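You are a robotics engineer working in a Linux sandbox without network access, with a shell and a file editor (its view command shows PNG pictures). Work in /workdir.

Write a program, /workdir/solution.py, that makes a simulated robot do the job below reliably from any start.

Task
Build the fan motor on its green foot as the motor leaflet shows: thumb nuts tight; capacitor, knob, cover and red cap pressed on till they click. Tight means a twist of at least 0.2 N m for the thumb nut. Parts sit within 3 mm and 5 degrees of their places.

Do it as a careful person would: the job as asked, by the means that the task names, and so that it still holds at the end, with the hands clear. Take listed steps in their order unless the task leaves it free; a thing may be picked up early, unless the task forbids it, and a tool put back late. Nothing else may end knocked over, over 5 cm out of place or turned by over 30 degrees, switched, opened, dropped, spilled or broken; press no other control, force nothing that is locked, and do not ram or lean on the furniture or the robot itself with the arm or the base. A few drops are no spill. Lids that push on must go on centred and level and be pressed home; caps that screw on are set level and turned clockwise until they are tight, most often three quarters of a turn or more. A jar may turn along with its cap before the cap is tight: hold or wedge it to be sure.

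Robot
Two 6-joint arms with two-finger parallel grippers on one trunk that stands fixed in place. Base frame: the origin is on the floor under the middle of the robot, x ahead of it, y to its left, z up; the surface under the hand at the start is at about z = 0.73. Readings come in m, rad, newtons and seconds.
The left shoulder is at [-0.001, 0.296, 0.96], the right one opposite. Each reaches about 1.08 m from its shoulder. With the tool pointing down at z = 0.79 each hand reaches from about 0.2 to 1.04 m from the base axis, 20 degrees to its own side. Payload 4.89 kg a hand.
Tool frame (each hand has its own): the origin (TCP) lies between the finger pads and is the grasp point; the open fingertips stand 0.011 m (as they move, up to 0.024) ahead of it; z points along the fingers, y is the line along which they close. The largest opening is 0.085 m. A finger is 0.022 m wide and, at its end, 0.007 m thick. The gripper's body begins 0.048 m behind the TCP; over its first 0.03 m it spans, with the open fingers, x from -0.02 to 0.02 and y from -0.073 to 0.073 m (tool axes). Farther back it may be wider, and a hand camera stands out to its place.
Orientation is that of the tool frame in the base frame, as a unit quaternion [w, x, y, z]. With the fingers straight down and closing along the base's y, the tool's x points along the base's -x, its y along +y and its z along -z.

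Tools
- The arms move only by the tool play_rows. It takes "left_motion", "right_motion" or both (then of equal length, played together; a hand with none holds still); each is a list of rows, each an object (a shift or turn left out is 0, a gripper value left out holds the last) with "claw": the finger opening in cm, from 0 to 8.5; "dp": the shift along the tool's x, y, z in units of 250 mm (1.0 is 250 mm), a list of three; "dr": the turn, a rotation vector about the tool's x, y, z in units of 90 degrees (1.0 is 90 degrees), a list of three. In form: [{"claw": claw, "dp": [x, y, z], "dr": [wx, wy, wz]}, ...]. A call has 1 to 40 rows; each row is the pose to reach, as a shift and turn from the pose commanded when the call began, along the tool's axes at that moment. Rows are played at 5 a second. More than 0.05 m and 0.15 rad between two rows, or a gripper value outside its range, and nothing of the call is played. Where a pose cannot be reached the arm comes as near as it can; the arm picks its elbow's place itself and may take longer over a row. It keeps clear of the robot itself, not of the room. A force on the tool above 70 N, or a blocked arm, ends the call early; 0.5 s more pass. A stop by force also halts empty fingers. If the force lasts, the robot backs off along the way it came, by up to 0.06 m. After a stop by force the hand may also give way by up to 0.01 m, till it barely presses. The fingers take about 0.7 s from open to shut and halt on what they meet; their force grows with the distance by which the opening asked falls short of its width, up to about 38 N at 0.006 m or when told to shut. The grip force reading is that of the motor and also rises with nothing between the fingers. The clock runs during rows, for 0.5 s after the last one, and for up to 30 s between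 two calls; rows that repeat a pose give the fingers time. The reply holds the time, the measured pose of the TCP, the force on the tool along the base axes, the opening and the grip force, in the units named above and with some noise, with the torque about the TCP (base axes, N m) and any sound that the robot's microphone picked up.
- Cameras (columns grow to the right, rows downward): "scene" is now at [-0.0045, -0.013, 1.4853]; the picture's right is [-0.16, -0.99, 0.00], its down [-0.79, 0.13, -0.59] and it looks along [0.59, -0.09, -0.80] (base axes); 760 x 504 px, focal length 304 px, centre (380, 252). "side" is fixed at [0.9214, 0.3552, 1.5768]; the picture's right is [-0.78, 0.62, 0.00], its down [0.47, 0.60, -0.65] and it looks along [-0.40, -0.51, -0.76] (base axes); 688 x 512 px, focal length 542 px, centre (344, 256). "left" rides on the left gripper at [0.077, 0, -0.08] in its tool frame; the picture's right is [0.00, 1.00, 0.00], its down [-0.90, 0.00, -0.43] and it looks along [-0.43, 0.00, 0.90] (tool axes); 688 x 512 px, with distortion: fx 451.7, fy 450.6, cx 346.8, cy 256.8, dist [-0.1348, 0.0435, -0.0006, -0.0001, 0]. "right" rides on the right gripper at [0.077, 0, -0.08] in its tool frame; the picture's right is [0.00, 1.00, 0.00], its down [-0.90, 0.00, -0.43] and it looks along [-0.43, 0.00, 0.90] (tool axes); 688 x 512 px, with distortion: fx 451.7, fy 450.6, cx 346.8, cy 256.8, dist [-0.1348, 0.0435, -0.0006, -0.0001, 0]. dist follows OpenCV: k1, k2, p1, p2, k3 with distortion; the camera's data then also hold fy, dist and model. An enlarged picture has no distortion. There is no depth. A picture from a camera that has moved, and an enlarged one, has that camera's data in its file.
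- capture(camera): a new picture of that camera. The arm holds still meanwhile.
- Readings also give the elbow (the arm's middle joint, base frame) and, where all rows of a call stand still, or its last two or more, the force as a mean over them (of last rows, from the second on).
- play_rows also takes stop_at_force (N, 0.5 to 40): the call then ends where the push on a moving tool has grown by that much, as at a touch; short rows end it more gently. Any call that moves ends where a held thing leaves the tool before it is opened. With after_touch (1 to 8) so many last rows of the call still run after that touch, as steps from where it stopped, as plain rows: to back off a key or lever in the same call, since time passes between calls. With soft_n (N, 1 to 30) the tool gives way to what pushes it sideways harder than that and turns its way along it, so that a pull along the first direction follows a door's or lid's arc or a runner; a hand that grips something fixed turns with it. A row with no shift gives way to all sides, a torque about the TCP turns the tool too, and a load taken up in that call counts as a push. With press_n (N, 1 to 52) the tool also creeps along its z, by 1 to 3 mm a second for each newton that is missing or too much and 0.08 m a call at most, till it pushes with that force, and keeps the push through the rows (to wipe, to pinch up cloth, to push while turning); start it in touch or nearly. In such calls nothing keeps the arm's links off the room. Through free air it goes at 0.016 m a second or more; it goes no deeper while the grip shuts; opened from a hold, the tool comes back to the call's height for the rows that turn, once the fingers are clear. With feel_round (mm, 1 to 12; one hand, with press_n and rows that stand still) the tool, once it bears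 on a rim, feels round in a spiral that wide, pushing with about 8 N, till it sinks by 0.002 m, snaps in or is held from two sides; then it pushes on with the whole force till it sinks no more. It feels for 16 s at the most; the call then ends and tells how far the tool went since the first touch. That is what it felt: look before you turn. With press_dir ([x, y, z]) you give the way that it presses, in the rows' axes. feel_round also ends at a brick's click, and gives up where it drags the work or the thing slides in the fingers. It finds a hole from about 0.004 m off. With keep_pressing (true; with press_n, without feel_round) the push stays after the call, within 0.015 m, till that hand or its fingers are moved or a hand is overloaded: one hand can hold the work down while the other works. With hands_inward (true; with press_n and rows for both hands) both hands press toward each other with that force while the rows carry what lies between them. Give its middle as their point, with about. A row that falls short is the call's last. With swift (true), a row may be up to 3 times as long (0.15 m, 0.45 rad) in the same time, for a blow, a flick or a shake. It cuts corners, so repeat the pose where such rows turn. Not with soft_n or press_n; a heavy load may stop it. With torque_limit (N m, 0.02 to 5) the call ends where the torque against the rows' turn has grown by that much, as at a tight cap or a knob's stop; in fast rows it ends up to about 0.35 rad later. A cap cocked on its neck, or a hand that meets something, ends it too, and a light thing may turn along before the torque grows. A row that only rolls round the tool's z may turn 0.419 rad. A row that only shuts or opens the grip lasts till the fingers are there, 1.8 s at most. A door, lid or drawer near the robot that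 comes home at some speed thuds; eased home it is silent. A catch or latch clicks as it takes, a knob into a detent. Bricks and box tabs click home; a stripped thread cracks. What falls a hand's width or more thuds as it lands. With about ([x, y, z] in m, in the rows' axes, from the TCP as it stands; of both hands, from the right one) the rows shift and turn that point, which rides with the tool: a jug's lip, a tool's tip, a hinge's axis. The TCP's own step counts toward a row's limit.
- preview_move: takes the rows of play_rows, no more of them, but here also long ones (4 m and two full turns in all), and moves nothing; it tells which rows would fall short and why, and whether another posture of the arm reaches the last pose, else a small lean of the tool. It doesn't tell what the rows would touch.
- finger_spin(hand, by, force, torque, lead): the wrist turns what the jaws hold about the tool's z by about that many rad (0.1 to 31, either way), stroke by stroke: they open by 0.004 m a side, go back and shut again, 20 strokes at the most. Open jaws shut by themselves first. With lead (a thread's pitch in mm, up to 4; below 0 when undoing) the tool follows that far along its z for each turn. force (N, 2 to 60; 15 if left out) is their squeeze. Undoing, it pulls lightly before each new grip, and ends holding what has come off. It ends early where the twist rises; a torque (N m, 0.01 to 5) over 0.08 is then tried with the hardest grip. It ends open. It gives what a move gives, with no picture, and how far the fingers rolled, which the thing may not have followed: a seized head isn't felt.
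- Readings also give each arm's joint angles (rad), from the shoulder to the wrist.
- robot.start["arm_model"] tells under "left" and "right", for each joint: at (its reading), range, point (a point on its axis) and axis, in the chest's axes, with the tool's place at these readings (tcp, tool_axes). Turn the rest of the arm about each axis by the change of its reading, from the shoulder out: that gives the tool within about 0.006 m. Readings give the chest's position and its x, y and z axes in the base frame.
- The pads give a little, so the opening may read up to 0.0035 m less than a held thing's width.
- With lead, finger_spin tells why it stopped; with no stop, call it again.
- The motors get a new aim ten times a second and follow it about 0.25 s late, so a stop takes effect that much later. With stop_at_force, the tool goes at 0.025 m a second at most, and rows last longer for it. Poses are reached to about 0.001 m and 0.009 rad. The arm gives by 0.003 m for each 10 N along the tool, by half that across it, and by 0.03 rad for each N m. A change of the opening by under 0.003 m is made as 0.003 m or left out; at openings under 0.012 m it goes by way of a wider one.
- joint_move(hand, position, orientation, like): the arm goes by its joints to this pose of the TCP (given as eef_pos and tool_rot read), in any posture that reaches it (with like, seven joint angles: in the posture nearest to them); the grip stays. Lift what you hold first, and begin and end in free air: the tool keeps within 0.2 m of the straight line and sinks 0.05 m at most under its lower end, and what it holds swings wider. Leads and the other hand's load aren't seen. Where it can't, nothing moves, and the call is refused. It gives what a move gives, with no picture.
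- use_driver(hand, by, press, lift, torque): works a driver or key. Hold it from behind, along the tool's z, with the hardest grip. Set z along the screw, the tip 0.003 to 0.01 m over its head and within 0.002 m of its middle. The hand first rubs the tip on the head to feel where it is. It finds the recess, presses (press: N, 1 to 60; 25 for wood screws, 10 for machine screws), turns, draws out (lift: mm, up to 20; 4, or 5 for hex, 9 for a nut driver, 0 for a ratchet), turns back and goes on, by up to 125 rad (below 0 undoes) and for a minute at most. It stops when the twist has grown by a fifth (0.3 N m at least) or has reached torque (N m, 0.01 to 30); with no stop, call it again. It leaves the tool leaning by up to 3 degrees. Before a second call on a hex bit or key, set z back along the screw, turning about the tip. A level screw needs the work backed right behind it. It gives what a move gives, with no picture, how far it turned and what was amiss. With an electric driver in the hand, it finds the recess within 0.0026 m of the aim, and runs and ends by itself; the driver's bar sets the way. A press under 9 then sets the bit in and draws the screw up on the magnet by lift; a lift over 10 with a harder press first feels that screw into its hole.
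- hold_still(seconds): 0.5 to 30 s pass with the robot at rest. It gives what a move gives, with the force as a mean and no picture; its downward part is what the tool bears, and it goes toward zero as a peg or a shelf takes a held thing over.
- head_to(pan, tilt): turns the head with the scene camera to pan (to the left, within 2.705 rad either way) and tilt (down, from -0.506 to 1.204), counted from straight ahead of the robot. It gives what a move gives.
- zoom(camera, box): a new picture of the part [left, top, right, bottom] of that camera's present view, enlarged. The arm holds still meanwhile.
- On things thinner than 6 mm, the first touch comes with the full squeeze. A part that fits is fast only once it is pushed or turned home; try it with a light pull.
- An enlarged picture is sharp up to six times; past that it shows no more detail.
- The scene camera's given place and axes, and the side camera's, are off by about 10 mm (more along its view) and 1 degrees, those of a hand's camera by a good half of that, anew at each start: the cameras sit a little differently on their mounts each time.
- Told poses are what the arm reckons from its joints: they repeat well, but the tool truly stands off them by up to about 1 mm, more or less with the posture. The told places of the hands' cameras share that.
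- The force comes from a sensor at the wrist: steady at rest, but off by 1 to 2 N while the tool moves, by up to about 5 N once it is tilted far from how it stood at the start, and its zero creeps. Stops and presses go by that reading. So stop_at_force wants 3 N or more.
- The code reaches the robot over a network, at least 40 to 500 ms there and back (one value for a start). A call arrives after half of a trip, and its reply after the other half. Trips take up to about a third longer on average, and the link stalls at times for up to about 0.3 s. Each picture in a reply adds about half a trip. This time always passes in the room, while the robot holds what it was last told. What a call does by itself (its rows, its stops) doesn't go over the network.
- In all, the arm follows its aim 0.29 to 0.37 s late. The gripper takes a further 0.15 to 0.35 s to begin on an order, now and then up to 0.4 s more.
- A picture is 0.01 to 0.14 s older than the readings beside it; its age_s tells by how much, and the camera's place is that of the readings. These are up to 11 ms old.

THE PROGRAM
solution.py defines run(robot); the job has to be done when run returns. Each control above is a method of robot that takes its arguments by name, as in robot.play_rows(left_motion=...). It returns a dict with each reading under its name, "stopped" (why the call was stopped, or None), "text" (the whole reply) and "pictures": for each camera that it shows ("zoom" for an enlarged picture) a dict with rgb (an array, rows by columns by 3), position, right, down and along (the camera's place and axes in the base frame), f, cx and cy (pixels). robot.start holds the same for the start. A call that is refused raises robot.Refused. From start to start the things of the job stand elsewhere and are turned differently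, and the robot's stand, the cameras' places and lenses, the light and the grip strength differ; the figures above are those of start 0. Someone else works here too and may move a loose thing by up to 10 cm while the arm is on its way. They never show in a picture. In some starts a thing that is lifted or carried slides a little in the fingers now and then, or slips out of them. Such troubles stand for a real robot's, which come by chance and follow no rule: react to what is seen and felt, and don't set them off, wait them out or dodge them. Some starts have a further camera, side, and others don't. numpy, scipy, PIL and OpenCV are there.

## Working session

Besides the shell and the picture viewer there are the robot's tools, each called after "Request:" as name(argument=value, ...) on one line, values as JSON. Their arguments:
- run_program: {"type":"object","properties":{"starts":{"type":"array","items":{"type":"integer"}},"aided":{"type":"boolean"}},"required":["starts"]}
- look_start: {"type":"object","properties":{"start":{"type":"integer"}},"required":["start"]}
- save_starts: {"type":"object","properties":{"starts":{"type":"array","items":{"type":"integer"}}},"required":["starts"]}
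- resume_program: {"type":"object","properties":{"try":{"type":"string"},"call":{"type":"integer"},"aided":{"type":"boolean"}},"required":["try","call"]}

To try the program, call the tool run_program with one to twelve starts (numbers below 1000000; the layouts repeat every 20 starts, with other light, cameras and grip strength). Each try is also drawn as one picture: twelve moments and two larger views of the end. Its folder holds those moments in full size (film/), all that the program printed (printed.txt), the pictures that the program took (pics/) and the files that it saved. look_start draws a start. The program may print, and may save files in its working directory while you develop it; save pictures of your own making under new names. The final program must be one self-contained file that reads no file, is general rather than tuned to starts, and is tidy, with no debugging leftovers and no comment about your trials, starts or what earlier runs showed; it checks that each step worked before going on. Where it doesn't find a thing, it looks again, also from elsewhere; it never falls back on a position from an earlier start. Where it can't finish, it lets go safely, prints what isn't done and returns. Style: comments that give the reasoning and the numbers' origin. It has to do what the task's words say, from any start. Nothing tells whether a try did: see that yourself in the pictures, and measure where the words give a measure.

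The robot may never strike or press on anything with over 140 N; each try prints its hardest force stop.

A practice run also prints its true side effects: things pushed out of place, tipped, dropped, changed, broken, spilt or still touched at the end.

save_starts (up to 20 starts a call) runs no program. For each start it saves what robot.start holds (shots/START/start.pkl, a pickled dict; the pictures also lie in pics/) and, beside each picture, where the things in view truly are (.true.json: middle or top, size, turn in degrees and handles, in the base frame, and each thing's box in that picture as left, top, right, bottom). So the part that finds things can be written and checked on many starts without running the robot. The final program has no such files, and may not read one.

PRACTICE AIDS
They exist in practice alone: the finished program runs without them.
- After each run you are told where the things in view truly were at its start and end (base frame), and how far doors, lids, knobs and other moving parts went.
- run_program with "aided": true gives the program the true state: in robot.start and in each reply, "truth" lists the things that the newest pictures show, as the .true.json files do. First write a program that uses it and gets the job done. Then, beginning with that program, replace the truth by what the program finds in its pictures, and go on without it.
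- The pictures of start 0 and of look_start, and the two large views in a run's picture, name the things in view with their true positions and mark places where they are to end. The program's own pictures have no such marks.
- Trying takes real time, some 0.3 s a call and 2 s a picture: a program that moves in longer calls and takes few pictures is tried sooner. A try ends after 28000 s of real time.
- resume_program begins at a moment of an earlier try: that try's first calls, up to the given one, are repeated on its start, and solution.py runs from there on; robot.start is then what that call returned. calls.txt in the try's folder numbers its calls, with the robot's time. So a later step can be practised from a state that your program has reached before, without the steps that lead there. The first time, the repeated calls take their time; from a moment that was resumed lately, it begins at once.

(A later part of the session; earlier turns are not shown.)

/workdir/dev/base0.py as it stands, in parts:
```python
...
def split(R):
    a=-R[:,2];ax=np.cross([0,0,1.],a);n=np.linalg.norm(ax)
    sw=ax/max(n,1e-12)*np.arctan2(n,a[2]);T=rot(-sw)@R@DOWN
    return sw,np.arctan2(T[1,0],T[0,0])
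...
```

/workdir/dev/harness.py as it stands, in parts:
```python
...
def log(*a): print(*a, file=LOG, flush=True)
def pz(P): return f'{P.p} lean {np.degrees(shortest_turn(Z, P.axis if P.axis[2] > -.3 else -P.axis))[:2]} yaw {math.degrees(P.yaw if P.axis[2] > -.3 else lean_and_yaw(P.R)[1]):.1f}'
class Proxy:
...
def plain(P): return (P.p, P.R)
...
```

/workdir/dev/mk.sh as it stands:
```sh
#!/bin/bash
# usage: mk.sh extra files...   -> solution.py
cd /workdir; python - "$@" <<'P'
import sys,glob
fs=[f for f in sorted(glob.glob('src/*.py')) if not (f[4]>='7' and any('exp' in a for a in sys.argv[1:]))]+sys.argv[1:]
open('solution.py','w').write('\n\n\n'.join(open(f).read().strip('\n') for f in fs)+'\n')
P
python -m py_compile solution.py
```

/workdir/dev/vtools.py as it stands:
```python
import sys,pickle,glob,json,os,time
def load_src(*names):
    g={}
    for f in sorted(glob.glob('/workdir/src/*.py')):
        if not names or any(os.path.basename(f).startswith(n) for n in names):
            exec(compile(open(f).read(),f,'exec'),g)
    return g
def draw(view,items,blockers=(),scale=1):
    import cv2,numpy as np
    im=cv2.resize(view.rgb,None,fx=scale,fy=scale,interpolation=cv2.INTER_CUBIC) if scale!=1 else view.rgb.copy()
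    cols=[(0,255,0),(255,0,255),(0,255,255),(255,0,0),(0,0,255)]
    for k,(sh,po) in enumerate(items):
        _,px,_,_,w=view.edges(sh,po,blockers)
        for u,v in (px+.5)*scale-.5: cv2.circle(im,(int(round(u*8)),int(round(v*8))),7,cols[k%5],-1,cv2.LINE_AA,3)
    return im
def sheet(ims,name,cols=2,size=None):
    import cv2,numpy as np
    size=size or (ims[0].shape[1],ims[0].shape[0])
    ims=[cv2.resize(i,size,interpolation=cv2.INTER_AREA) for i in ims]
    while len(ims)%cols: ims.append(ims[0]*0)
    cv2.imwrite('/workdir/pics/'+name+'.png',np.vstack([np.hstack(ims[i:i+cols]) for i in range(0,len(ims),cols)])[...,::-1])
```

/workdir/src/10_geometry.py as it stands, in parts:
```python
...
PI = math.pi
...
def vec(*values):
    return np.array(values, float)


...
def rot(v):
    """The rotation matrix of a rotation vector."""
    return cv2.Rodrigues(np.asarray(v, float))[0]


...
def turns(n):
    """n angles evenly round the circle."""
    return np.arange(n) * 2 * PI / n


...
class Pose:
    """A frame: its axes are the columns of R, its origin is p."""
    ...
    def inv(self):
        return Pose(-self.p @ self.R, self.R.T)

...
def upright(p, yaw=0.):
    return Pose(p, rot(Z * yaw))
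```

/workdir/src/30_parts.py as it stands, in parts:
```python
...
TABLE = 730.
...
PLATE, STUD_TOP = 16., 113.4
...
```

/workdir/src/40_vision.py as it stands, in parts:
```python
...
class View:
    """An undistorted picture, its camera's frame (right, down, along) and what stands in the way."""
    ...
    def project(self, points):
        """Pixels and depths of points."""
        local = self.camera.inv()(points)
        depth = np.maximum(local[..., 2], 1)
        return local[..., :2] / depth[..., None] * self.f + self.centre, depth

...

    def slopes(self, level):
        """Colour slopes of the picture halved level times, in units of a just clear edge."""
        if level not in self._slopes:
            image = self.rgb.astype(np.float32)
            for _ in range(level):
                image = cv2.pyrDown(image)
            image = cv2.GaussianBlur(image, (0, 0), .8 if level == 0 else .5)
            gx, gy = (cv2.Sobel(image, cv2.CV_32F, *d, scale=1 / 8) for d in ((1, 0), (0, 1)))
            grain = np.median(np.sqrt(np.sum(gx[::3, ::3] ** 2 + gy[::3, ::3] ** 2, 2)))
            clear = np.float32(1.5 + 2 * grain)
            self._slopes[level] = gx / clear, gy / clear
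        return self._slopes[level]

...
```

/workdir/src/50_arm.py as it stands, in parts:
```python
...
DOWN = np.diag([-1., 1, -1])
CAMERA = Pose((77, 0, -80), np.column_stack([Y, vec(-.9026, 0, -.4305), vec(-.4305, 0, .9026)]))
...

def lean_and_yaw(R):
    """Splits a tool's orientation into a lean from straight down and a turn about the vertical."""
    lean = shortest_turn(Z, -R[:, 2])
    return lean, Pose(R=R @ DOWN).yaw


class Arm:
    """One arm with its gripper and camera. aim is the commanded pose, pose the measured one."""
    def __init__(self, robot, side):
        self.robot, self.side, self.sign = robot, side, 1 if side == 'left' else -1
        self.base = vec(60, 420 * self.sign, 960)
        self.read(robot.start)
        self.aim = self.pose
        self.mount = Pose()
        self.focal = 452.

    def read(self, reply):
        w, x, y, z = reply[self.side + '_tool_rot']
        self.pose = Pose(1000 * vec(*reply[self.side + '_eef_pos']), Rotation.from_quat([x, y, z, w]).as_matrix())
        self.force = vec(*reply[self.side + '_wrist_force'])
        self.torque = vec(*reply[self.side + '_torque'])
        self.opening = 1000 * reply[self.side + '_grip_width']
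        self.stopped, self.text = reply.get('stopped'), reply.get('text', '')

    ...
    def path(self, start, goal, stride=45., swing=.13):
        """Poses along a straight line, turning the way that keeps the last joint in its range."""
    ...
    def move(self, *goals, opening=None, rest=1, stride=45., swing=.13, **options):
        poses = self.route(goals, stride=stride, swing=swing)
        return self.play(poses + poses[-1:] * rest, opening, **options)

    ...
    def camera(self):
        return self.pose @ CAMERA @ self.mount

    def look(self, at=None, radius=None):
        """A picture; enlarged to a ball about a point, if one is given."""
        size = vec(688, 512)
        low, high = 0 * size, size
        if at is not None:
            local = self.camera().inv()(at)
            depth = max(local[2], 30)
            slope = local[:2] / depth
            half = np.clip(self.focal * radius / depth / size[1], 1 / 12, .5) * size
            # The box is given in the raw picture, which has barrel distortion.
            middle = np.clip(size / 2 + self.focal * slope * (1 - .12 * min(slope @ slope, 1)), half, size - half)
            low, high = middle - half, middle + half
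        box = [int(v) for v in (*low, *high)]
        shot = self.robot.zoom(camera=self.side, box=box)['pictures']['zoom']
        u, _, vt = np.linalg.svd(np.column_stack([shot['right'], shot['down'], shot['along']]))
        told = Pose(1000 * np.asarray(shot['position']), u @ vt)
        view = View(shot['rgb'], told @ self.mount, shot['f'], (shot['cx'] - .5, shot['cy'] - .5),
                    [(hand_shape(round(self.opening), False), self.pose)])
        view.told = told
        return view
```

```bash
cd /workdir; python - <<'E'
import re
s=open('src/50_arm.py').read()
s=s.replace("""        self.mount = Pose()
        self.focal = 452.
""","""        shot = robot.start['pictures'][side]
        self.lens, self.focal, self.mount = self.pose.inv() @ told_camera(shot), shot['f'], Pose()
""")
s=s.replace("""def lean_and_yaw(R):""","""def told_camera(shot):
    u, _, vt = np.linalg.svd(np.column_stack([shot['right'], shot['down'], shot['along']]))
    return Pose(1000 * np.asarray(shot['position']), u @ vt)


def lean_and_yaw(R):""")
s=s.replace("return self.pose @ CAMERA @ self.mount","return self.pose @ self.lens @ self.mount")
s=s.replace("""        u, _, vt = np.linalg.svd(np.column_stack([shot['right'], shot['down'], shot['along']]))
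        told = Pose(1000 * np.asarray(shot['position']), u @ vt)
        view""","""        told = told_camera(shot)
        view""")
s=s.replace("view.told = told","view.told, view.tool, view.opening = told, self.pose, self.opening")
open('src/50_arm.py','w').write(s)
E
cat > dev/exp_survey.py <<'E'
def dump(views, name):
    pickle.dump([dict(rgb=v.rgb, told=plain(v.told), tool=plain(v.tool), opening=v.opening, f=v.f, centre=v.centre, side=v.side) for v in views], open(name, 'wb'))
def vantage(eye, yaw, pitch):
    R = rot(Z * yaw) @ DOWN @ rot(Y * pitch)
    return Pose(eye - R @ CAMERA.p, R)
def run(robot):
    robot = Proxy(robot); arms = [Arm(robot, 'left'), Arm(robot, 'right')]; views = []
    for a in arms: a.move(Pose((*a.aim.p[:2], 1100), DOWN), Pose((420, 520 * a.sign, 1150), DOWN))
    for a, ys in zip(arms, ((330, 160, -10), (-520, -350, -180))):
        for i, y in enumerate(ys):
            for x, pitch in ((330, .45), (470, .35), (610, .25), (750, .1))[::(-1) ** i]:
                tool = vantage(vec(x, y, 1130), 0, pitch)
                ok = a.move(tool, rest=2); v = a.look(); v.side = a.side; views.append(v)
                if not ok: print('short', a.side, x, y)
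        a.move(Pose((420, 520 * a.sign, 1150), DOWN))
    dump(views, 'survey.pkl')
E
dev/mk.sh dev/harness.py dev/exp_survey.py
```

```text
(no output)
```

Request:
run_program(starts=[8,13], aided=true)

```text
start 8: the program ran to its end; ended at 77 s after 52 calls; force stops 0; side effects: none; picture: runs/014_start8/film.png
truly, at the start (base frame, m): black end shield middle [0.272, 0.133, 0.742], turned -80.0 degrees; ball bearing middle [0.228, -0.315, 0.735], turned -157.0 degrees; wound stator middle [0.264, 0.274, 0.751], turned -84.0 degrees; rotor middle [0.594, 0.152, 0.751], turned 24.0 degrees; shaft sleeve middle [0.195, 0.044, 0.735], turned -11.0 degrees; ball bearing middle [0.355, -0.152, 0.745], turned -105.0 degrees; silver end shield middle [0.379, 0.259, 0.751], turned -101.0 degrees; dust collar middle [0.648, -0.208, 0.734], turned -59.0 degrees; fan wheel middle [0.51, 0.312, 0.74], turned -90.0 degrees; terminal block middle [0.396, -0.361, 0.738], turned 134.0 degrees; thumb nut middle [0.238, -0.025, 0.737], turned 92.0 degrees; thumb nut middle [0.226, -0.138, 0.737], turned 30.0 degrees; thumb nut middle [0.268, 0.044, 0.737], turned 127.0 degrees; thumb nut middle [0.539, 0.001, 0.737], turned -111.0 degrees; shaft cap middle [0.457, -0.1, 0.746], turned -156.0 degrees; capacitor middle [0.543, -0.28, 0.748], turned -117.0 degrees
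truly, at the end (base frame, m): black end shield middle [0.272, 0.133, 0.742], turned -80.0 degrees; ball bearing middle [0.228, -0.315, 0.735], turned -157.0 degrees; wound stator middle [0.264, 0.274, 0.751], turned -84.0 degrees; rotor middle [0.594, 0.152, 0.751], turned 24.0 degrees; shaft sleeve middle [0.195, 0.044, 0.735], turned -11.0 degrees; ball bearing middle [0.355, -0.152, 0.745], turned -105.0 degrees; silver end shield middle [0.379, 0.259, 0.751], turned -101.0 degrees; dust collar middle [0.648, -0.208, 0.734], turned -59.0 degrees; fan wheel middle [0.51, 0.312, 0.74], turned -90.0 degrees; terminal block middle [0.396, -0.361, 0.738], turned 134.0 degrees; thumb nut middle [0.238, -0.025, 0.737], turned 92.0 degrees; thumb nut middle [0.226, -0.138, 0.737], turned 30.0 degrees; thumb nut middle [0.268, 0.044, 0.737], turned 127.0 degrees; thumb nut middle [0.539, 0.001, 0.737], turned -111.0 degrees; shaft cap middle [0.457, -0.1, 0.746], turned -156.0 degrees; capacitor middle [0.543, -0.28, 0.748], turned -117.0 degrees
short left 750 -10

start 13: the program ran to its end; ended at 63 s after 52 calls; force stops 0; side effects: none; picture: runs/014_start13/film.png
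truly, at the start (base frame, m): black end shield middle [0.498, 0.218, 0.742], turned 64.0 degrees; ball bearing middle [0.672, -0.207, 0.745], turned 65.0 degrees; wound stator middle [0.612, 0.235, 0.751], turned -91.0 degrees; rotor middle [0.869, 0.18, 0.767], turned 147.0 degrees; shaft sleeve middle [0.585, -0.208, 0.745], turned -168.0 degrees; ball bearing middle [0.918, -0.244, 0.735], turned 155.0 degrees; silver end shield middle [0.793, 0.03, 0.751], turned 104.0 degrees; dust collar middle [0.492, 0.06, 0.734], turned 10.0 degrees; fan wheel middle [0.755, 0.294, 0.74], turned -94.0 degrees; terminal block middle [0.476, -0.07, 0.738], turned -131.0 degrees; thumb nut middle [0.688, -0.283, 0.747], turned 16.0 degrees; thumb nut middle [0.779, -0.273, 0.747], turned -117.0 degrees; thumb nut middle [0.739, -0.168, 0.747], turned 144.0 degrees; thumb nut middle [0.549, 0.007, 0.737], turned -170.0 degrees; shaft cap middle [0.792, -0.06, 0.736], turned -50.0 degrees; capacitor middle [0.723, -0.338, 0.742], turned -120.0 degrees
truly, at the end (base frame, m): black end shield middle [0.498, 0.218, 0.742], turned 64.0 degrees; ball bearing middle [0.672, -0.207, 0.745], turned 65.0 degrees; wound stator middle [0.612, 0.235, 0.751], turned -91.0 degrees; rotor middle [0.869, 0.18, 0.767], turned 147.0 degrees; shaft sleeve middle [0.585, -0.208, 0.745], turned -168.0 degrees; ball bearing middle [0.918, -0.244, 0.735], turned 155.0 degrees; silver end shield middle [0.793, 0.03, 0.751], turned 104.0 degrees; dust collar middle [0.492, 0.06, 0.734], turned 10.0 degrees; fan wheel middle [0.755, 0.294, 0.74], turned -94.0 degrees; terminal block middle [0.476, -0.07, 0.738], turned -131.0 degrees; thumb nut middle [0.688, -0.283, 0.747], turned 16.0 degrees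; thumb nut middle [0.779, -0.273, 0.747], turned -117.0 degrees; thumb nut middle [0.739, -0.168, 0.747], turned 144.0 degrees; thumb nut middle [0.549, 0.007, 0.737], turned -170.0 degrees; shaft cap middle [0.792, -0.06, 0.736], turned -50.0 degrees; capacitor middle [0.723, -0.338, 0.742], turned -120.0 degrees
short left 750 -10
```

```bash
cd /workdir; tail -3 runs/014*/log.txt | cut -c1-200; cat >> dev/vtools.py <<'E'
def load_views(g,path):
    out=[]
    for d in pickle.load(open(path,'rb')):
        tool=g['Pose'](*d['tool']);told=g['Pose'](*d['told'])
        v=g['View'](d['rgb'],told,d['f'],d['centre'],[(g['hand_shape'](round(d['opening']),False),tool)])
        v.told,v.tool,v.opening,v.side=told,tool,d['opening'],d['side'];out.append(v)
    return out
E
python - <<'E'
import sys;sys.path.insert(0,'dev')
from vtools import *
g=load_src()
V=load_views(g,glob.glob('runs/014*/survey.pkl')[0])
sheet([v.rgb for v in V],'t',4,(400,298))
print([(round(v.f),v.centre) for v in V[:2]])
E
```

```text
[(405, array([344.4, 254.5])), (405, array([344.4, 254.5]))]tail: option used in invalid context -- 3
```

View /workdir/pics/t.png

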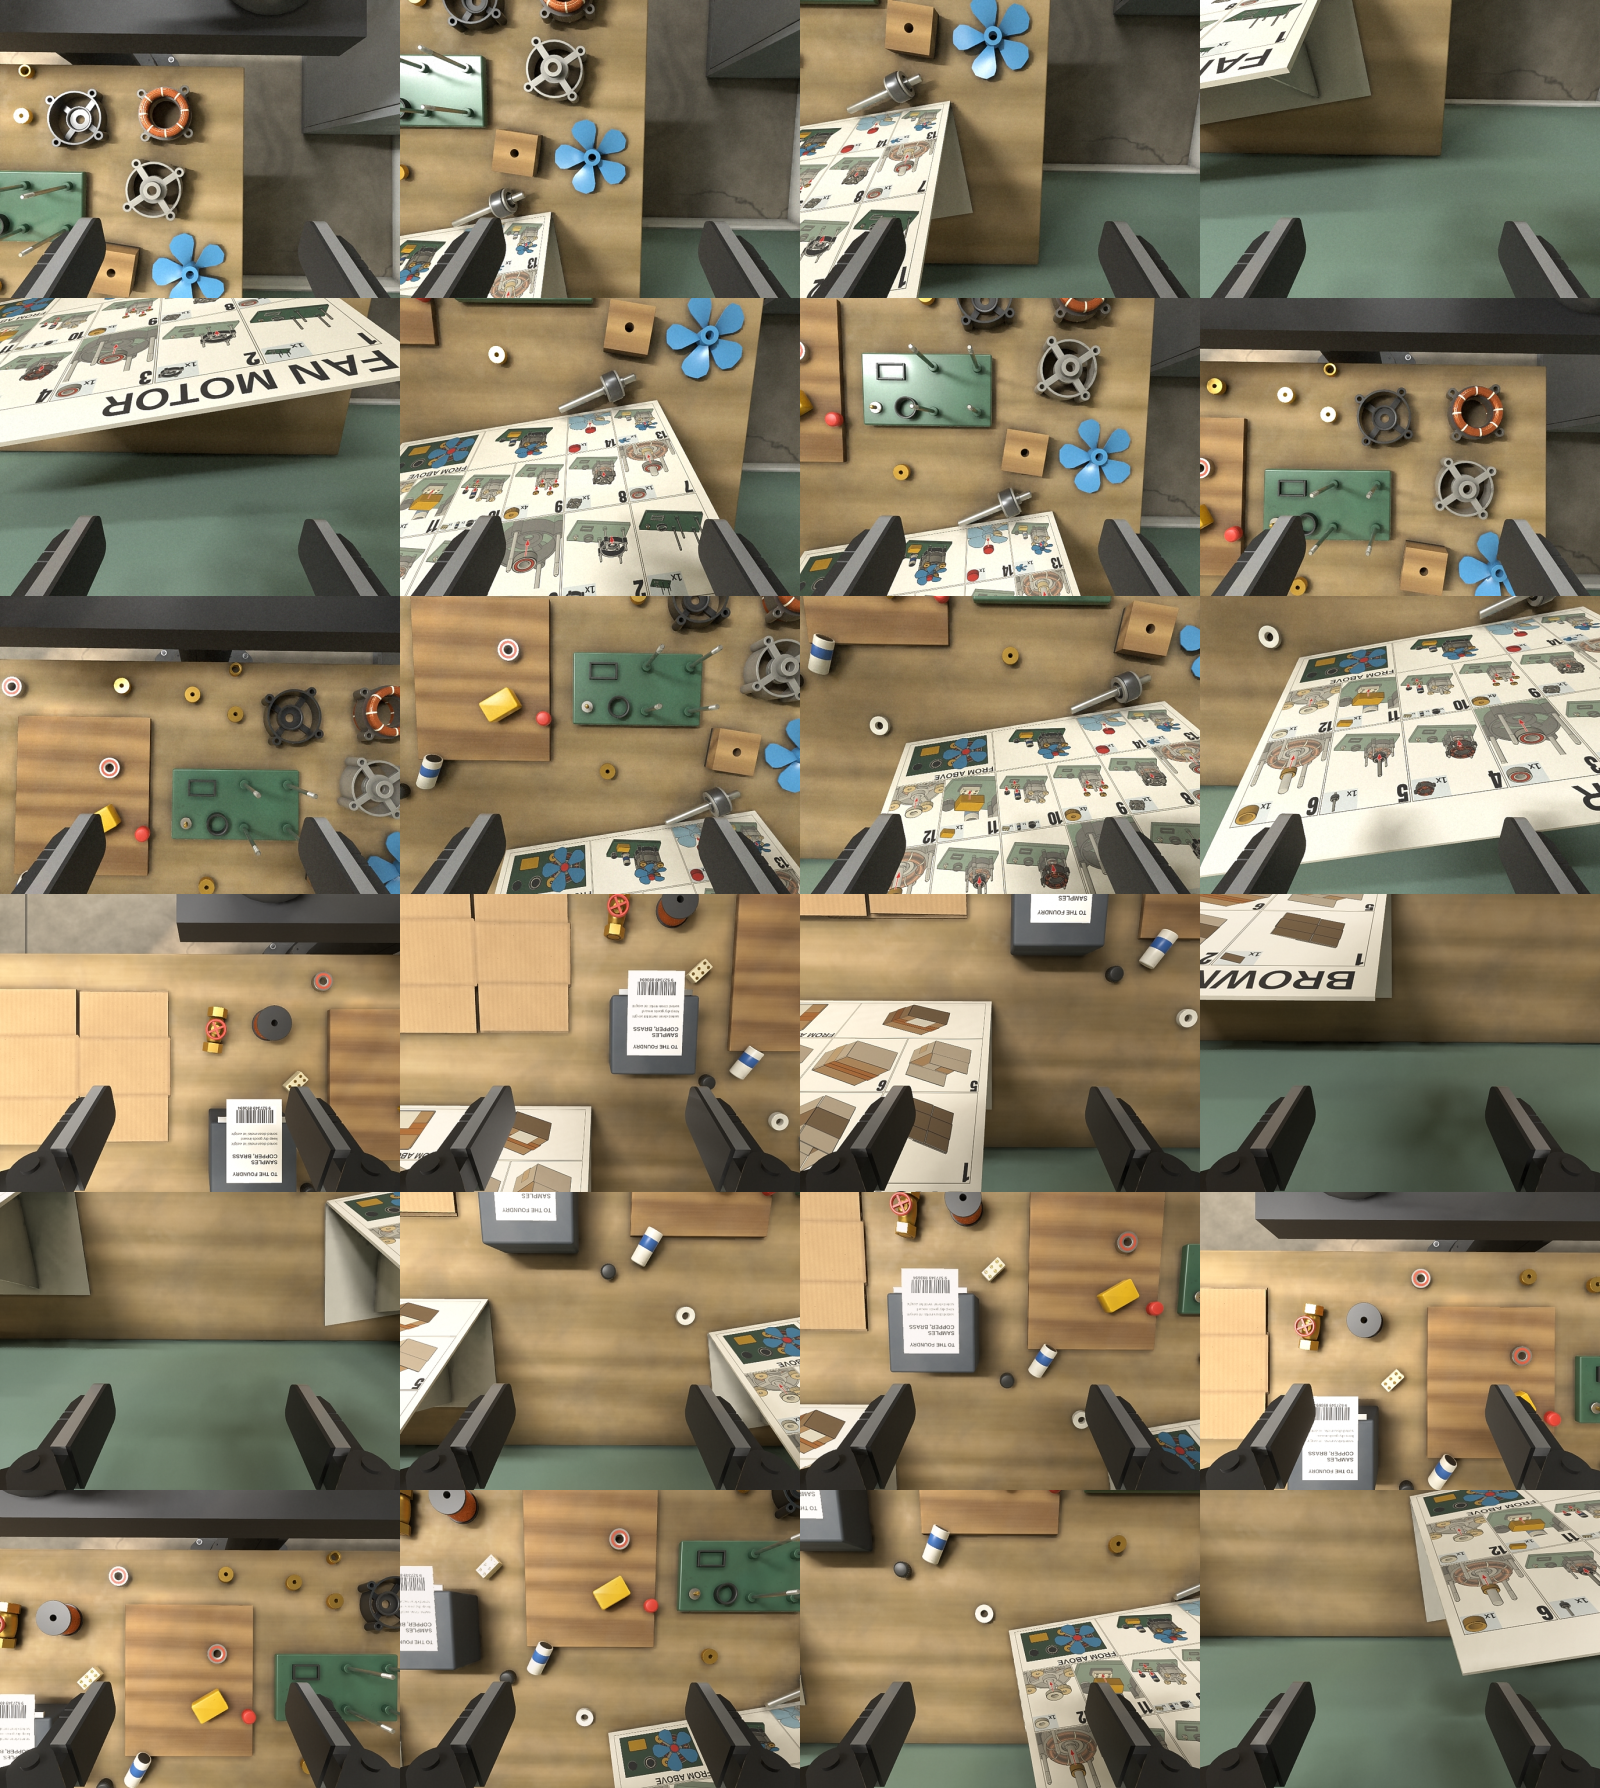

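```bash
cd /workdir; python - <<'E'
import sys;sys.path.insert(0,'dev')
from vtools import *
import numpy as np
np.set_printoptions(precision=2,suppress=True,linewidth=200)
g=load_src()
for p in sorted(glob.glob('runs/014*/survey.pkl')):
    V=load_views(g,p)
    for v in (V[0],V[12]):
        L=v.tool.inv()@v.told
        print(p,v.side,round(v.f),v.centre,L.p,np.degrees(g['rotvec'](g['CAMERA'].R.T@L.R)))
for s in (0,8,13,19):
    st=pickle.load(open(f'shots/{s}/start.pkl','rb'))
    for h in ('left','right','scene'): print(s,h,{k:v for k,v in st['pictures'][h].items() if k in('f','cx','cy','dist')},st['pictures'][h]['rgb'].shape)
E
ls runs/014_start8/pics | head; cat runs/014_start8/pics/000_right.json; tail -n 5 runs/014_start8/log.txt | cut -c1-220
```

```text
runs/014_start13/survey.pkl left 405 [344.4 254.5] [ 77.22   0.38 -78.76] [0.08 0.07 0.05]
runs/014_start13/survey.pkl right 405 [344.4 254.5] [ 76.86  -0.03 -80.34] [ 0.1   0.12 -0.07]
runs/014_start8/survey.pkl left 405 [344.4 254.5] [ 77.15  -0.21 -78.96] [-0.08  0.04  0.07]
runs/014_start8/survey.pkl right 405 [344.4 254.5] [ 77.    -0.24 -80.26] [-0.13  0.1   0.02]
0 left {'f': 451.7, 'cx': 346.8, 'cy': 256.8, 'dist': array([-0.13,  0.04, -0.  , -0.  ,  0.  ])} (512, 688, 3)
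0 right {'f': 451.7, 'cx': 346.8, 'cy': 256.8, 'dist': array([-0.13,  0.04, -0.  , -0.  ,  0.  ])} (512, 688, 3)
0 scene {'f': 304.4, 'cx': 380.0, 'cy': 252.0} (504, 760, 3)
8 left {'f': 451.7, 'cx': 346.8, 'cy': 256.8, 'dist': array([-0.13,  0.04, -0.  , -0.  ,  0.  ])} (512, 688, 3)
8 right {'f': 451.7, 'cx': 346.8, 'cy': 256.8, 'dist': array([-0.13,  0.04, -0.  , -0.  ,  0.  ])} (512, 688, 3)
8 scene {'f': 370.8, 'cx': 380.0, 'cy': 252.0} (504, 760, 3)
13 left {'f': 451.7, 'cx': 346.8, 'cy': 256.8, 'dist': array([-0.13,  0.04, -0.  , -0.  ,  0.  ])} (512, 688, 3)
13 right {'f': 451.7, 'cx': 346.8, 'cy': 256.8, 'dist': array([-0.13,  0.04, -0.  , -0.  ,  0.  ])} (512, 688, 3)
13 scene {'f': 299.0, 'cx': 380.0, 'cy': 252.0} (504, 760, 3)
19 left {'f': 451.7, 'cx': 346.8, 'cy': 256.8, 'dist': array([-0.13,  0.04, -0.  , -0.  ,  0.  ])} (512, 688, 3)
19 right {'f': 451.7, 'cx': 346.8, 'cy': 256.8, 'dist': array([-0.13,  0.04, -0.  , -0.  ,  0.  ])} (512, 688, 3)
19 scene {'f': 387.9, 'cx': 380.0, 'cy': 252.0} (504, 760, 3)
000_left.json
000_left.png
000_right.json
000_right.png
000_scene.json
000_scene.png
000_side.json
000_side.png
005_zoom.json
005_zoom.png
{"position": [0.4776, -0.0796, 1.1396], "right": [0.001, 1.0, 0.0012], "down": [0.9016, -0.0013, 0.4326], "along": [0.4326, 0.0007, -0.9016], "f": 451.7, "cx": 346.8, "cy": 256.8, "fy": 450.6, "dist": [-0.1348, 0.0435, -0.0006, -0.0001, 0], "model": "radial", "age_s": 0.025}#48 [57s +1.0] play_rows {} R n=6 claw=-1.00 t=70.1 p=[ 664.7 -179.9 1033.5] f=[0.2, 0.0, -0.4] tq=[-0.02, 0.03, -0.04] w=85.3 g=0.1
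#49 [58s +1.1] zoom right
#50 [59s +1.1] play_rows {} R n=6 claw=-1.00 t=72.7 p=[ 818.5 -180.1 1042.2] f=[0.2, 0.0, -0.5] tq=[-0.04, 0.02, -0.04] w=85.3 g=0.2
#51 [60s +1.0] zoom right
#52 [62s +2.1] play_rows {} R n=13 claw=-1.00 t=76.7 p=[ 420.  -519.5 1150. ] f=[0.3, -0.2, 0.0] tq=[0.0, 0.05, -0.03] w=85.3 g=0.0
```

```bash
cd /workdir; python - <<'E'
import sys;sys.path.insert(0,'dev')
from vtools import *
import numpy as np
d=pickle.load(open('dev/geo1.pkl','rb'))['self']
print([ (k,type(v)) for k,v in d[0].items()])
sheet([p['rgb'] for p in d[:4]],'t',2)
E
```

```text
[('position', <class 'numpy.ndarray'>), ('right', <class 'numpy.ndarray'>), ('down', <class 'numpy.ndarray'>), ('along', <class 'numpy.ndarray'>), ('f', <class 'float'>), ('cx', <class 'float'>), ('cy', <class 'float'>), ('age_s', <class 'float'>), ('rgb', <class 'numpy.ndarray'>), ('hand', <class 'str'>), ('p', <class 'numpy.ndarray'>), ('R', <class 'numpy.ndarray'>), ('w', <class 'float'>), ('op', <class 'numpy.ndarray'>), ('oR', <class 'numpy.ndarray'>), ('ow', <class 'float'>)]
```

View /workdir/pics/t.png

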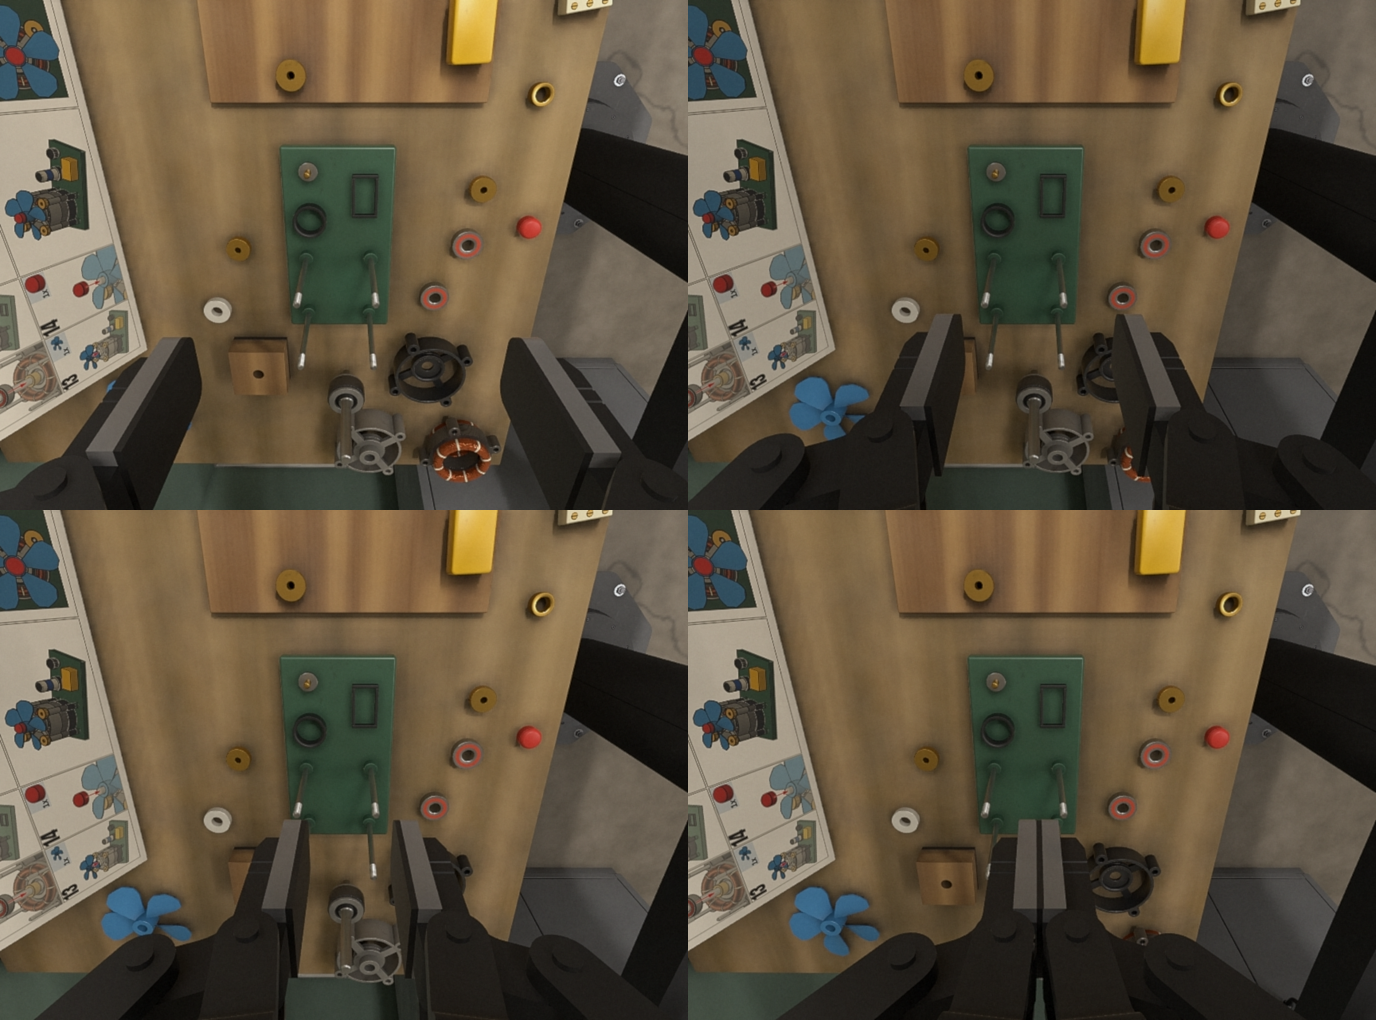

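```bash
cd /workdir; cat > src/55_relief.py <<'E'
# ---------------------------------------------------------------------------------------------
# Maps of the table, made from many pictures
# ---------------------------------------------------------------------------------------------

class Grid:
    """Square cells over a part of the table; maps on it are indexed [y, x]."""

    def __init__(self, low, high, cell):
        self.low, self.cell = np.array(low[:2], float), cell
        self.size = tuple(int(n) for n in np.ceil((np.array(high[:2]) - self.low) / cell) + 1)

    def places(self, x, y, z):
        return np.column_stack([self.low + self.cell * np.column_stack([x, y]), z + 0. * np.ravel(x)])

    def homography(self, view, z):
        """From cells on the level z to the view's pixels."""
        lens = np.array([[view.f, 0, view.centre[0]], [0, view.f, view.centre[1]], [0, 0, 1]])
        return lens @ view.camera.R.T @ np.column_stack([X * self.cell, Y * self.cell, vec(*self.low, z) - view.camera.p])

    def warp(self, image, homography):
        return cv2.warpPerspective(image, homography, self.size, flags=cv2.INTER_LINEAR | cv2.WARP_INVERSE_MAP)


def find_foot(views):
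    """The place of the green plate's middle and its turn, which may be off by half a turn; or None."""
    grid = Grid((150, -500), (1000, 500), 4.)
    green, seen = 0., 1e-3
    for view in views:
        r, g, b = cv2.split(cv2.GaussianBlur(view.rgb.astype(np.float32), (0, 0), 1.))
        # The table's wood is redder than green under any light; the fan is bluer.
        homography, free = grid.homography(view, TABLE + PLATE), view.free()
        green = green + grid.warp(free * ((g > 1.08 * r + 2) & (g > b)), homography)
        seen = seen + grid.warp(free, homography)
    best = 0.45, None
    offsets = np.stack(np.meshgrid(*[np.arange(-36, 37) * grid.cell] * 2), -1)
    for yaw in turns(72)[:36] - PI / 2:
        beyond = np.max(abs(offsets @ rot(Z * yaw)[:2, :2]) - [55, 100], -1)
        plate, rim = beyond < 0, (beyond > 4) & (beyond < 24)
        # A green wall is as green outside the plate's outline as inside it.
        score = cv2.filter2D(green / seen, -1, plate / plate.sum() - 1.5 * rim / rim.sum())
        y, x = np.unravel_index(score.argmax(), score.shape)
        if score[y, x] > best[0]:
            best = score[y, x], upright(grid.places(x, y, TABLE)[0], yaw)
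    return best[1]
E
python - <<'E'
s=open('/workdir/src/40_vision.py').read()
s=s.replace('''    def slopes(self, level):''','''    def free(self):
        """1 where the picture shows the room, 0 where it shows the fingers."""
        mask = np.ones(self.rgb.shape[:2], np.float32)
        corners = vec(*itertools.product((-1, 1), repeat=3))
        for shape, pose in self.blockers:
            for frame, half in shape.boxes:
                pixels = np.clip(self.project(pose(frame(corners * (half + 2))))[0], -9999, 9999)
                cv2.fillConvexPoly(mask, cv2.convexHull(pixels.astype(np.int32)), 0)
        return mask

    def slopes(self, level):''')
open('/workdir/src/40_vision.py','w').write(s)
s=open('/workdir/src/50_arm.py').read()
s=s.replace('''        told = told_camera(shot)
''','''        told = told_camera(shot)
        self.pose = told @ self.lens.inv()
''')
open('/workdir/src/50_arm.py','w').write(s)
E
cat > dev/t8.py <<'E'
import sys;sys.path.insert(0,'dev')
from vtools import *
globals().update(load_src())
np.set_printoptions(precision=1,suppress=True,linewidth=200)
for s in range(20):
    shot=pickle.load(open(f'shots/{s}/start.pkl','rb'))['pictures']['scene']
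    t=time.time();f=find_foot([View(shot['rgb'],told_camera(shot),shot['f'],(shot['cx']-.5,shot['cy']-.5))])
    print(s,f and (f.p,round(math.degrees(f.yaw))),round(time.time()-t,2))
E
python dev/t8.py
```

```text
0 (array([ 558., -100.,  730.]), 0) 0.12
1 (array([378.,  48., 730.]), 0) 0.11
2 (array([614., -24., 730.]), 0) 0.11
3 (array([562., -48., 730.]), 0) 0.11
4 (array([ 558., -104.,  730.]), 0) 0.11
5 (array([590.,  44., 730.]), 0) 0.11
6 (array([550.,  36., 730.]), 0) 0.11
7 (array([506., -40., 730.]), 0) 0.11
8 (array([390.,  40., 730.]), 0) 0.11
9 (array([594., -52., 730.]), 0) 0.11
10 (array([582.,  44., 730.]), 0) 0.17
11 (array([570., -84., 730.]), 0) 0.17
12 (array([ 510., -112.,  730.]), 0) 0.16
13 (array([630.,  36., 730.]), 0) 0.16
14 (array([506.,  84., 730.]), 0) 0.16
15 (array([506.,   0., 730.]), 0) 0.16
16 (array([ 518., -128.,  730.]), 0) 0.12
17 (array([550.,  32., 730.]), 0) 0.11
18 (array([558.,  44., 730.]), 0) 0.11
19 (array([458., -88., 730.]), 0) 0.16
```

```bash
cd /workdir; cat > dev/exp_survey.py <<'E'
def dump(views, name):
    pickle.dump([dict(rgb=v.rgb, told=plain(v.told), tool=plain(v.tool), opening=v.opening, f=v.f, centre=v.centre, side=v.side) for v in views], open(name, 'wb'))
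def vantage(eye, yaw, pitch):
    R = rot(Z * yaw) @ DOWN @ rot(Y * pitch)
    return Pose(eye - R @ CAMERA.p, R)
def run(robot):
    robot = Proxy(robot); arms = [Arm(robot, 'left'), Arm(robot, 'right')]; views = []; cal = []
    for a in arms: a.move(Pose((*a.aim.p[:2], 1100), DOWN), Pose((420, 520 * a.sign, 1150), DOWN))
    shot = robot.capture(camera='scene')['pictures']['scene']
    plate = find_foot([View(shot['rgb'], told_camera(shot), shot['f'], (shot['cx'] - .5, shot['cy'] - .5))]); log(pz(plate))
    for a, ys in zip(arms, ((240, 90), (-370, -220, -70))):
        for i, y in enumerate(ys):
            for x, pitch in ((-130, .45), (20, .4), (160, .35))[::(-1) ** (i + len(ys))]:
                eye = plate.p + (x, y, 420); eye[0] = max(eye[0], 320)
                ok = a.move(vantage(eye, 0, pitch), rest=2); v = a.look(); v.side = a.side; views.append(v)
                if not ok: print('short', a.side, x, y)
        at = plate.p + Z * 45
        for yaw, opening in ((-2.2, 85), (-1., 60), (1., 25), (2.2, 85)):
            R = rot(Z * yaw) @ DOWN; tool = Pose(at - R @ CAMERA(Z * 390), R)
            if not a.move(tool, opening=opening, rest=2): print('short cal', a.side, yaw)
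            for v in [a.look(at, 115)] + ([a.look()] if opening < 85 else []): v.side = a.side; cal.append(v)
        a.move(Pose((420, 520 * a.sign, 1150), DOWN))
    dump(views, 'survey.pkl'); dump(cal, 'cal.pkl')
E
dev/mk.sh dev/harness.py dev/exp_survey.py
```

```text
(no output)
```

Request:
run_program(starts=[1,8,13], aided=true)

```text
start 1: the program ran to its end; ended at 82 s after 55 calls; force stops 0; side effects: none; picture: runs/015_start1/film.png
truly, at the start (base frame, m): black end shield middle [0.254, 0.227, 0.742], turned -99.0 degrees; ball bearing middle [0.304, -0.234, 0.745], turned 108.0 degrees; wound stator middle [0.266, 0.073, 0.751], turned 49.0 degrees; rotor middle [0.269, 0.321, 0.792], turned 141.0 degrees; shaft sleeve middle [0.326, -0.151, 0.745], turned 101.0 degrees; ball bearing middle [0.283, -0.036, 0.735], turned 140.0 degrees; silver end shield middle [0.395, 0.23, 0.751], turned 102.0 degrees; dust collar middle [0.544, -0.037, 0.734], turned 50.0 degrees; fan wheel middle [0.579, 0.343, 0.74], turned -167.0 degrees; terminal block middle [0.539, -0.224, 0.744], turned -44.0 degrees; thumb nut middle [0.34, -0.08, 0.742], turned -1.0 degrees; thumb nut middle [0.521, -0.273, 0.747], turned -67.0 degrees; thumb nut middle [0.326, -0.291, 0.747], turned -122.0 degrees; thumb nut middle [0.551, 0.128, 0.737], turned -88.0 degrees; shaft cap middle [0.567, 0.085, 0.736], turned -66.0 degrees; capacitor middle [0.242, -0.307, 0.742], turned 157.0 degrees
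truly, at the end (base frame, m): black end shield middle [0.254, 0.227, 0.742], turned -99.0 degrees; ball bearing middle [0.304, -0.234, 0.745], turned 108.0 degrees; wound stator middle [0.266, 0.073, 0.751], turned 49.0 degrees; rotor middle [0.269, 0.321, 0.792], turned 141.0 degrees; shaft sleeve middle [0.326, -0.151, 0.745], turned 101.0 degrees; ball bearing middle [0.283, -0.036, 0.735], turned 140.0 degrees; silver end shield middle [0.395, 0.23, 0.751], turned 102.0 degrees; dust collar middle [0.544, -0.037, 0.734], turned 50.0 degrees; fan wheel middle [0.579, 0.343, 0.74], turned -167.0 degrees; terminal block middle [0.539, -0.224, 0.744], turned -44.0 degrees; thumb nut middle [0.34, -0.08, 0.742], turned -1.0 degrees; thumb nut middle [0.521, -0.273, 0.747], turned -67.0 degrees; thumb nut middle [0.326, -0.291, 0.747], turned -122.0 degrees; thumb nut middle [0.551, 0.128, 0.737], turned -88.0 degrees; shaft cap middle [0.567, 0.085, 0.736], turned -66.0 degrees; capacitor middle [0.242, -0.307, 0.742], turned 157.0 degrees

start 8: the program ran to its end; ended at 93 s after 55 calls; force stops 0; side effects: none; picture: runs/015_start8/film.png
truly, at the start (base frame, m): black end shield middle [0.272, 0.133, 0.742], turned -80.0 degrees; ball bearing middle [0.228, -0.315, 0.735], turned -157.0 degrees; wound stator middle [0.264, 0.274, 0.751], turned -84.0 degrees; rotor middle [0.594, 0.152, 0.751], turned 24.0 degrees; shaft sleeve middle [0.195, 0.044, 0.735], turned -11.0 degrees; ball bearing middle [0.355, -0.152, 0.745], turned -105.0 degrees; silver end shield middle [0.379, 0.259, 0.751], turned -101.0 degrees; dust collar middle [0.648, -0.208, 0.734], turned -59.0 degrees; fan wheel middle [0.51, 0.312, 0.74], turned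 -90.0 degrees; terminal block middle [0.396, -0.361, 0.738], turned 134.0 degrees; thumb nut middle [0.238, -0.025, 0.737], turned 92.0 degrees; thumb nut middle [0.226, -0.138, 0.737], turned 30.0 degrees; thumb nut middle [0.268, 0.044, 0.737], turned 127.0 degrees; thumb nut middle [0.539, 0.001, 0.737], turned -111.0 degrees; shaft cap middle [0.457, -0.1, 0.746], turned -156.0 degrees; capacitor middle [0.543, -0.28, 0.748], turned -117.0 degrees
truly, at the end (base frame, m): black end shield middle [0.272, 0.133, 0.742], turned -80.0 degrees; ball bearing middle [0.228, -0.315, 0.735], turned -157.0 degrees; wound stator middle [0.264, 0.274, 0.751], turned -84.0 degrees; rotor middle [0.594, 0.152, 0.751], turned 24.0 degrees; shaft sleeve middle [0.195, 0.044, 0.735], turned -11.0 degrees; ball bearing middle [0.355, -0.152, 0.745], turned -105.0 degrees; silver end shield middle [0.379, 0.259, 0.751], turned -101.0 degrees; dust collar middle [0.648, -0.208, 0.734], turned -59.0 degrees; fan wheel middle [0.51, 0.312, 0.74], turned -90.0 degrees; terminal block middle [0.396, -0.361, 0.738], turned 134.0 degrees; thumb nut middle [0.238, -0.025, 0.737], turned 92.0 degrees; thumb nut middle [0.226, -0.138, 0.737], turned 30.0 degrees; thumb nut middle [0.268, 0.044, 0.737], turned 127.0 degrees; thumb nut middle [0.539, 0.001, 0.737], turned -111.0 degrees; shaft cap middle [0.457, -0.1, 0.746], turned -156.0 degrees; capacitor middle [0.543, -0.28, 0.748], turned -117.0 degrees

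start 13: the program ran to its end; ended at 77 s after 55 calls; force stops 0; side effects: none; picture: runs/015_start13/film.png
truly, at the start (base frame, m): black end shield middle [0.498, 0.218, 0.742], turned 64.0 degrees; ball bearing middle [0.672, -0.207, 0.745], turned 65.0 degrees; wound stator middle [0.612, 0.235, 0.751], turned -91.0 degrees; rotor middle [0.869, 0.18, 0.767], turned 147.0 degrees; shaft sleeve middle [0.585, -0.208, 0.745], turned -168.0 degrees; ball bearing middle [0.918, -0.244, 0.735], turned 155.0 degrees; silver end shield middle [0.793, 0.03, 0.751], turned 104.0 degrees; dust collar middle [0.492, 0.06, 0.734], turned 10.0 degrees; fan wheel middle [0.755, 0.294, 0.74], turned -94.0 degrees; terminal block middle [0.476, -0.07, 0.738], turned -131.0 degrees; thumb nut middle [0.688, -0.283, 0.747], turned 16.0 degrees; thumb nut middle [0.779, -0.273, 0.747], turned -117.0 degrees; thumb nut middle [0.739, -0.168, 0.747], turned 144.0 degrees; thumb nut middle [0.549, 0.007, 0.737], turned -170.0 degrees; shaft cap middle [0.792, -0.06, 0.736], turned -50.0 degrees; capacitor middle [0.723, -0.338, 0.742], turned -120.0 degrees
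truly, at the end (base frame, m): black end shield middle [0.498, 0.218, 0.742], turned 64.0 degrees; ball bearing middle [0.672, -0.207, 0.745], turned 65.0 degrees; wound stator middle [0.612, 0.235, 0.751], turned -91.0 degrees; rotor middle [0.869, 0.18, 0.767], turned 147.0 degrees; shaft sleeve middle [0.585, -0.208, 0.745], turned -168.0 degrees; ball bearing middle [0.918, -0.244, 0.735], turned 155.0 degrees; silver end shield middle [0.793, 0.03, 0.751], turned 104.0 degrees; dust collar middle [0.492, 0.06, 0.734], turned 10.0 degrees; fan wheel middle [0.755, 0.294, 0.74], turned -94.0 degrees; terminal block middle [0.476, -0.07, 0.738], turned -131.0 degrees; thumb nut middle [0.688, -0.283, 0.747], turned 16.0 degrees; thumb nut middle [0.779, -0.273, 0.747], turned -117.0 degrees; thumb nut middle [0.739, -0.168, 0.747], turned 144.0 degrees; thumb nut middle [0.549, 0.007, 0.737], turned -170.0 degrees; shaft cap middle [0.792, -0.06, 0.736], turned -50.0 degrees; capacitor middle [0.723, -0.338, 0.742], turned -120.0 degrees
short left 160 240
short left 160 90
short right 160 -370
short right 160 -220
short right 160 -70
```

Request:
run_program(starts=[7,12], aided=true)

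```text
start 7: the program ran to its end; ended at 91 s after 55 calls; force stops 0; side effects: none; picture: runs/016_start7/film.png
truly, at the start (base frame, m): black end shield middle [0.358, 0.045, 0.742], turned 52.0 degrees; ball bearing middle [0.345, -0.154, 0.735], turned -115.0 degrees; wound stator middle [0.346, 0.225, 0.751], turned -83.0 degrees; rotor middle [0.626, 0.057, 0.803], turned -97.0 degrees; shaft sleeve middle [0.699, -0.438, 0.735], turned 88.0 degrees; ball bearing middle [0.592, -0.188, 0.744], turned 107.0 degrees; silver end shield middle [0.459, 0.181, 0.751], turned 2.0 degrees; dust collar middle [0.47, -0.455, 0.734], turned 132.0 degrees; fan wheel middle [0.702, 0.173, 0.74], turned -86.0 degrees; terminal block middle [0.317, -0.077, 0.738], turned 18.0 degrees; thumb nut middle [0.331, -0.255, 0.737], turned 106.0 degrees; thumb nut middle [0.506, -0.335, 0.747], turned -98.0 degrees; thumb nut middle [0.413, -0.152, 0.737], turned 148.0 degrees; thumb nut middle [0.457, -0.353, 0.747], turned 74.0 degrees; shaft cap middle [0.664, -0.173, 0.736], turned 173.0 degrees; capacitor middle [0.653, -0.066, 0.742], turned -77.0 degrees
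truly, at the end (base frame, m): black end shield middle [0.358, 0.045, 0.742], turned 52.0 degrees; ball bearing middle [0.345, -0.154, 0.735], turned -115.0 degrees; wound stator middle [0.346, 0.225, 0.751], turned -83.0 degrees; rotor middle [0.626, 0.057, 0.803], turned -97.0 degrees; shaft sleeve middle [0.699, -0.438, 0.735], turned 88.0 degrees; ball bearing middle [0.592, -0.188, 0.744], turned 107.0 degrees; silver end shield middle [0.459, 0.181, 0.751], turned 2.0 degrees; dust collar middle [0.47, -0.455, 0.734], turned 132.0 degrees; fan wheel middle [0.702, 0.173, 0.74], turned -86.0 degrees; terminal block middle [0.317, -0.077, 0.738], turned 18.0 degrees; thumb nut middle [0.331, -0.255, 0.737], turned 106.0 degrees; thumb nut middle [0.506, -0.335, 0.747], turned -98.0 degrees; thumb nut middle [0.413, -0.152, 0.737], turned 148.0 degrees; thumb nut middle [0.457, -0.353, 0.747], turned 74.0 degrees; shaft cap middle [0.664, -0.173, 0.736], turned 173.0 degrees; capacitor middle [0.653, -0.066, 0.742], turned -77.0 degrees

start 12: the program ran to its end; ended at 83 s after 55 calls; force stops 0; side effects: none; picture: runs/016_start12/film.png
truly, at the start (base frame, m): black end shield middle [0.378, 0.036, 0.742], turned -98.0 degrees; ball bearing middle [0.324, -0.119, 0.735], turned -81.0 degrees; wound stator middle [0.325, 0.169, 0.751], turned 1.0 degrees; rotor middle [0.51, 0.089, 0.751], turned -98.0 degrees; shaft sleeve middle [0.463, -0.27, 0.745], turned 104.0 degrees; ball bearing middle [0.399, -0.38, 0.745], turned 17.0 degrees; silver end shield middle [0.487, 0.147, 0.751], turned 177.0 degrees; dust collar middle [0.322, -0.386, 0.734], turned 64.0 degrees; fan wheel middle [0.663, 0.186, 0.74], turned 71.0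 degrees; terminal block middle [0.402, -0.125, 0.738], turned 60.0 degrees; thumb nut middle [0.543, -0.316, 0.747], turned -107.0 degrees; thumb nut middle [0.669, -0.324, 0.737], turned -57.0 degrees; thumb nut middle [0.402, -0.211, 0.737], turned -73.0 degrees; thumb nut middle [0.33, -0.302, 0.737], turned -161.0 degrees; shaft cap middle [0.586, -0.434, 0.746], turned -170.0 degrees; capacitor middle [0.546, -0.467, 0.749], turned 8.0 degrees
truly, at the end (base frame, m): black end shield middle [0.378, 0.036, 0.742], turned -98.0 degrees; ball bearing middle [0.324, -0.119, 0.735], turned -81.0 degrees; wound stator middle [0.325, 0.169, 0.751], turned 1.0 degrees; rotor middle [0.51, 0.089, 0.751], turned -98.0 degrees; shaft sleeve middle [0.463, -0.27, 0.745], turned 104.0 degrees; ball bearing middle [0.399, -0.38, 0.745], turned 17.0 degrees; silver end shield middle [0.487, 0.147, 0.751], turned 177.0 degrees; dust collar middle [0.322, -0.386, 0.734], turned 64.0 degrees; fan wheel middle [0.663, 0.186, 0.74], turned 71.0 degrees; terminal block middle [0.402, -0.125, 0.738], turned 60.0 degrees; thumb nut middle [0.543, -0.316, 0.747], turned -107.0 degrees; thumb nut middle [0.669, -0.324, 0.737], turned -57.0 degrees; thumb nut middle [0.402, -0.211, 0.737], turned -73.0 degrees; thumb nut middle [0.33, -0.302, 0.737], turned -161.0 degrees; shaft cap middle [0.586, -0.434, 0.746], turned -170.0 degrees; capacitor middle [0.546, -0.467, 0.749], turned 8.0 degrees
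short left 160 90
```

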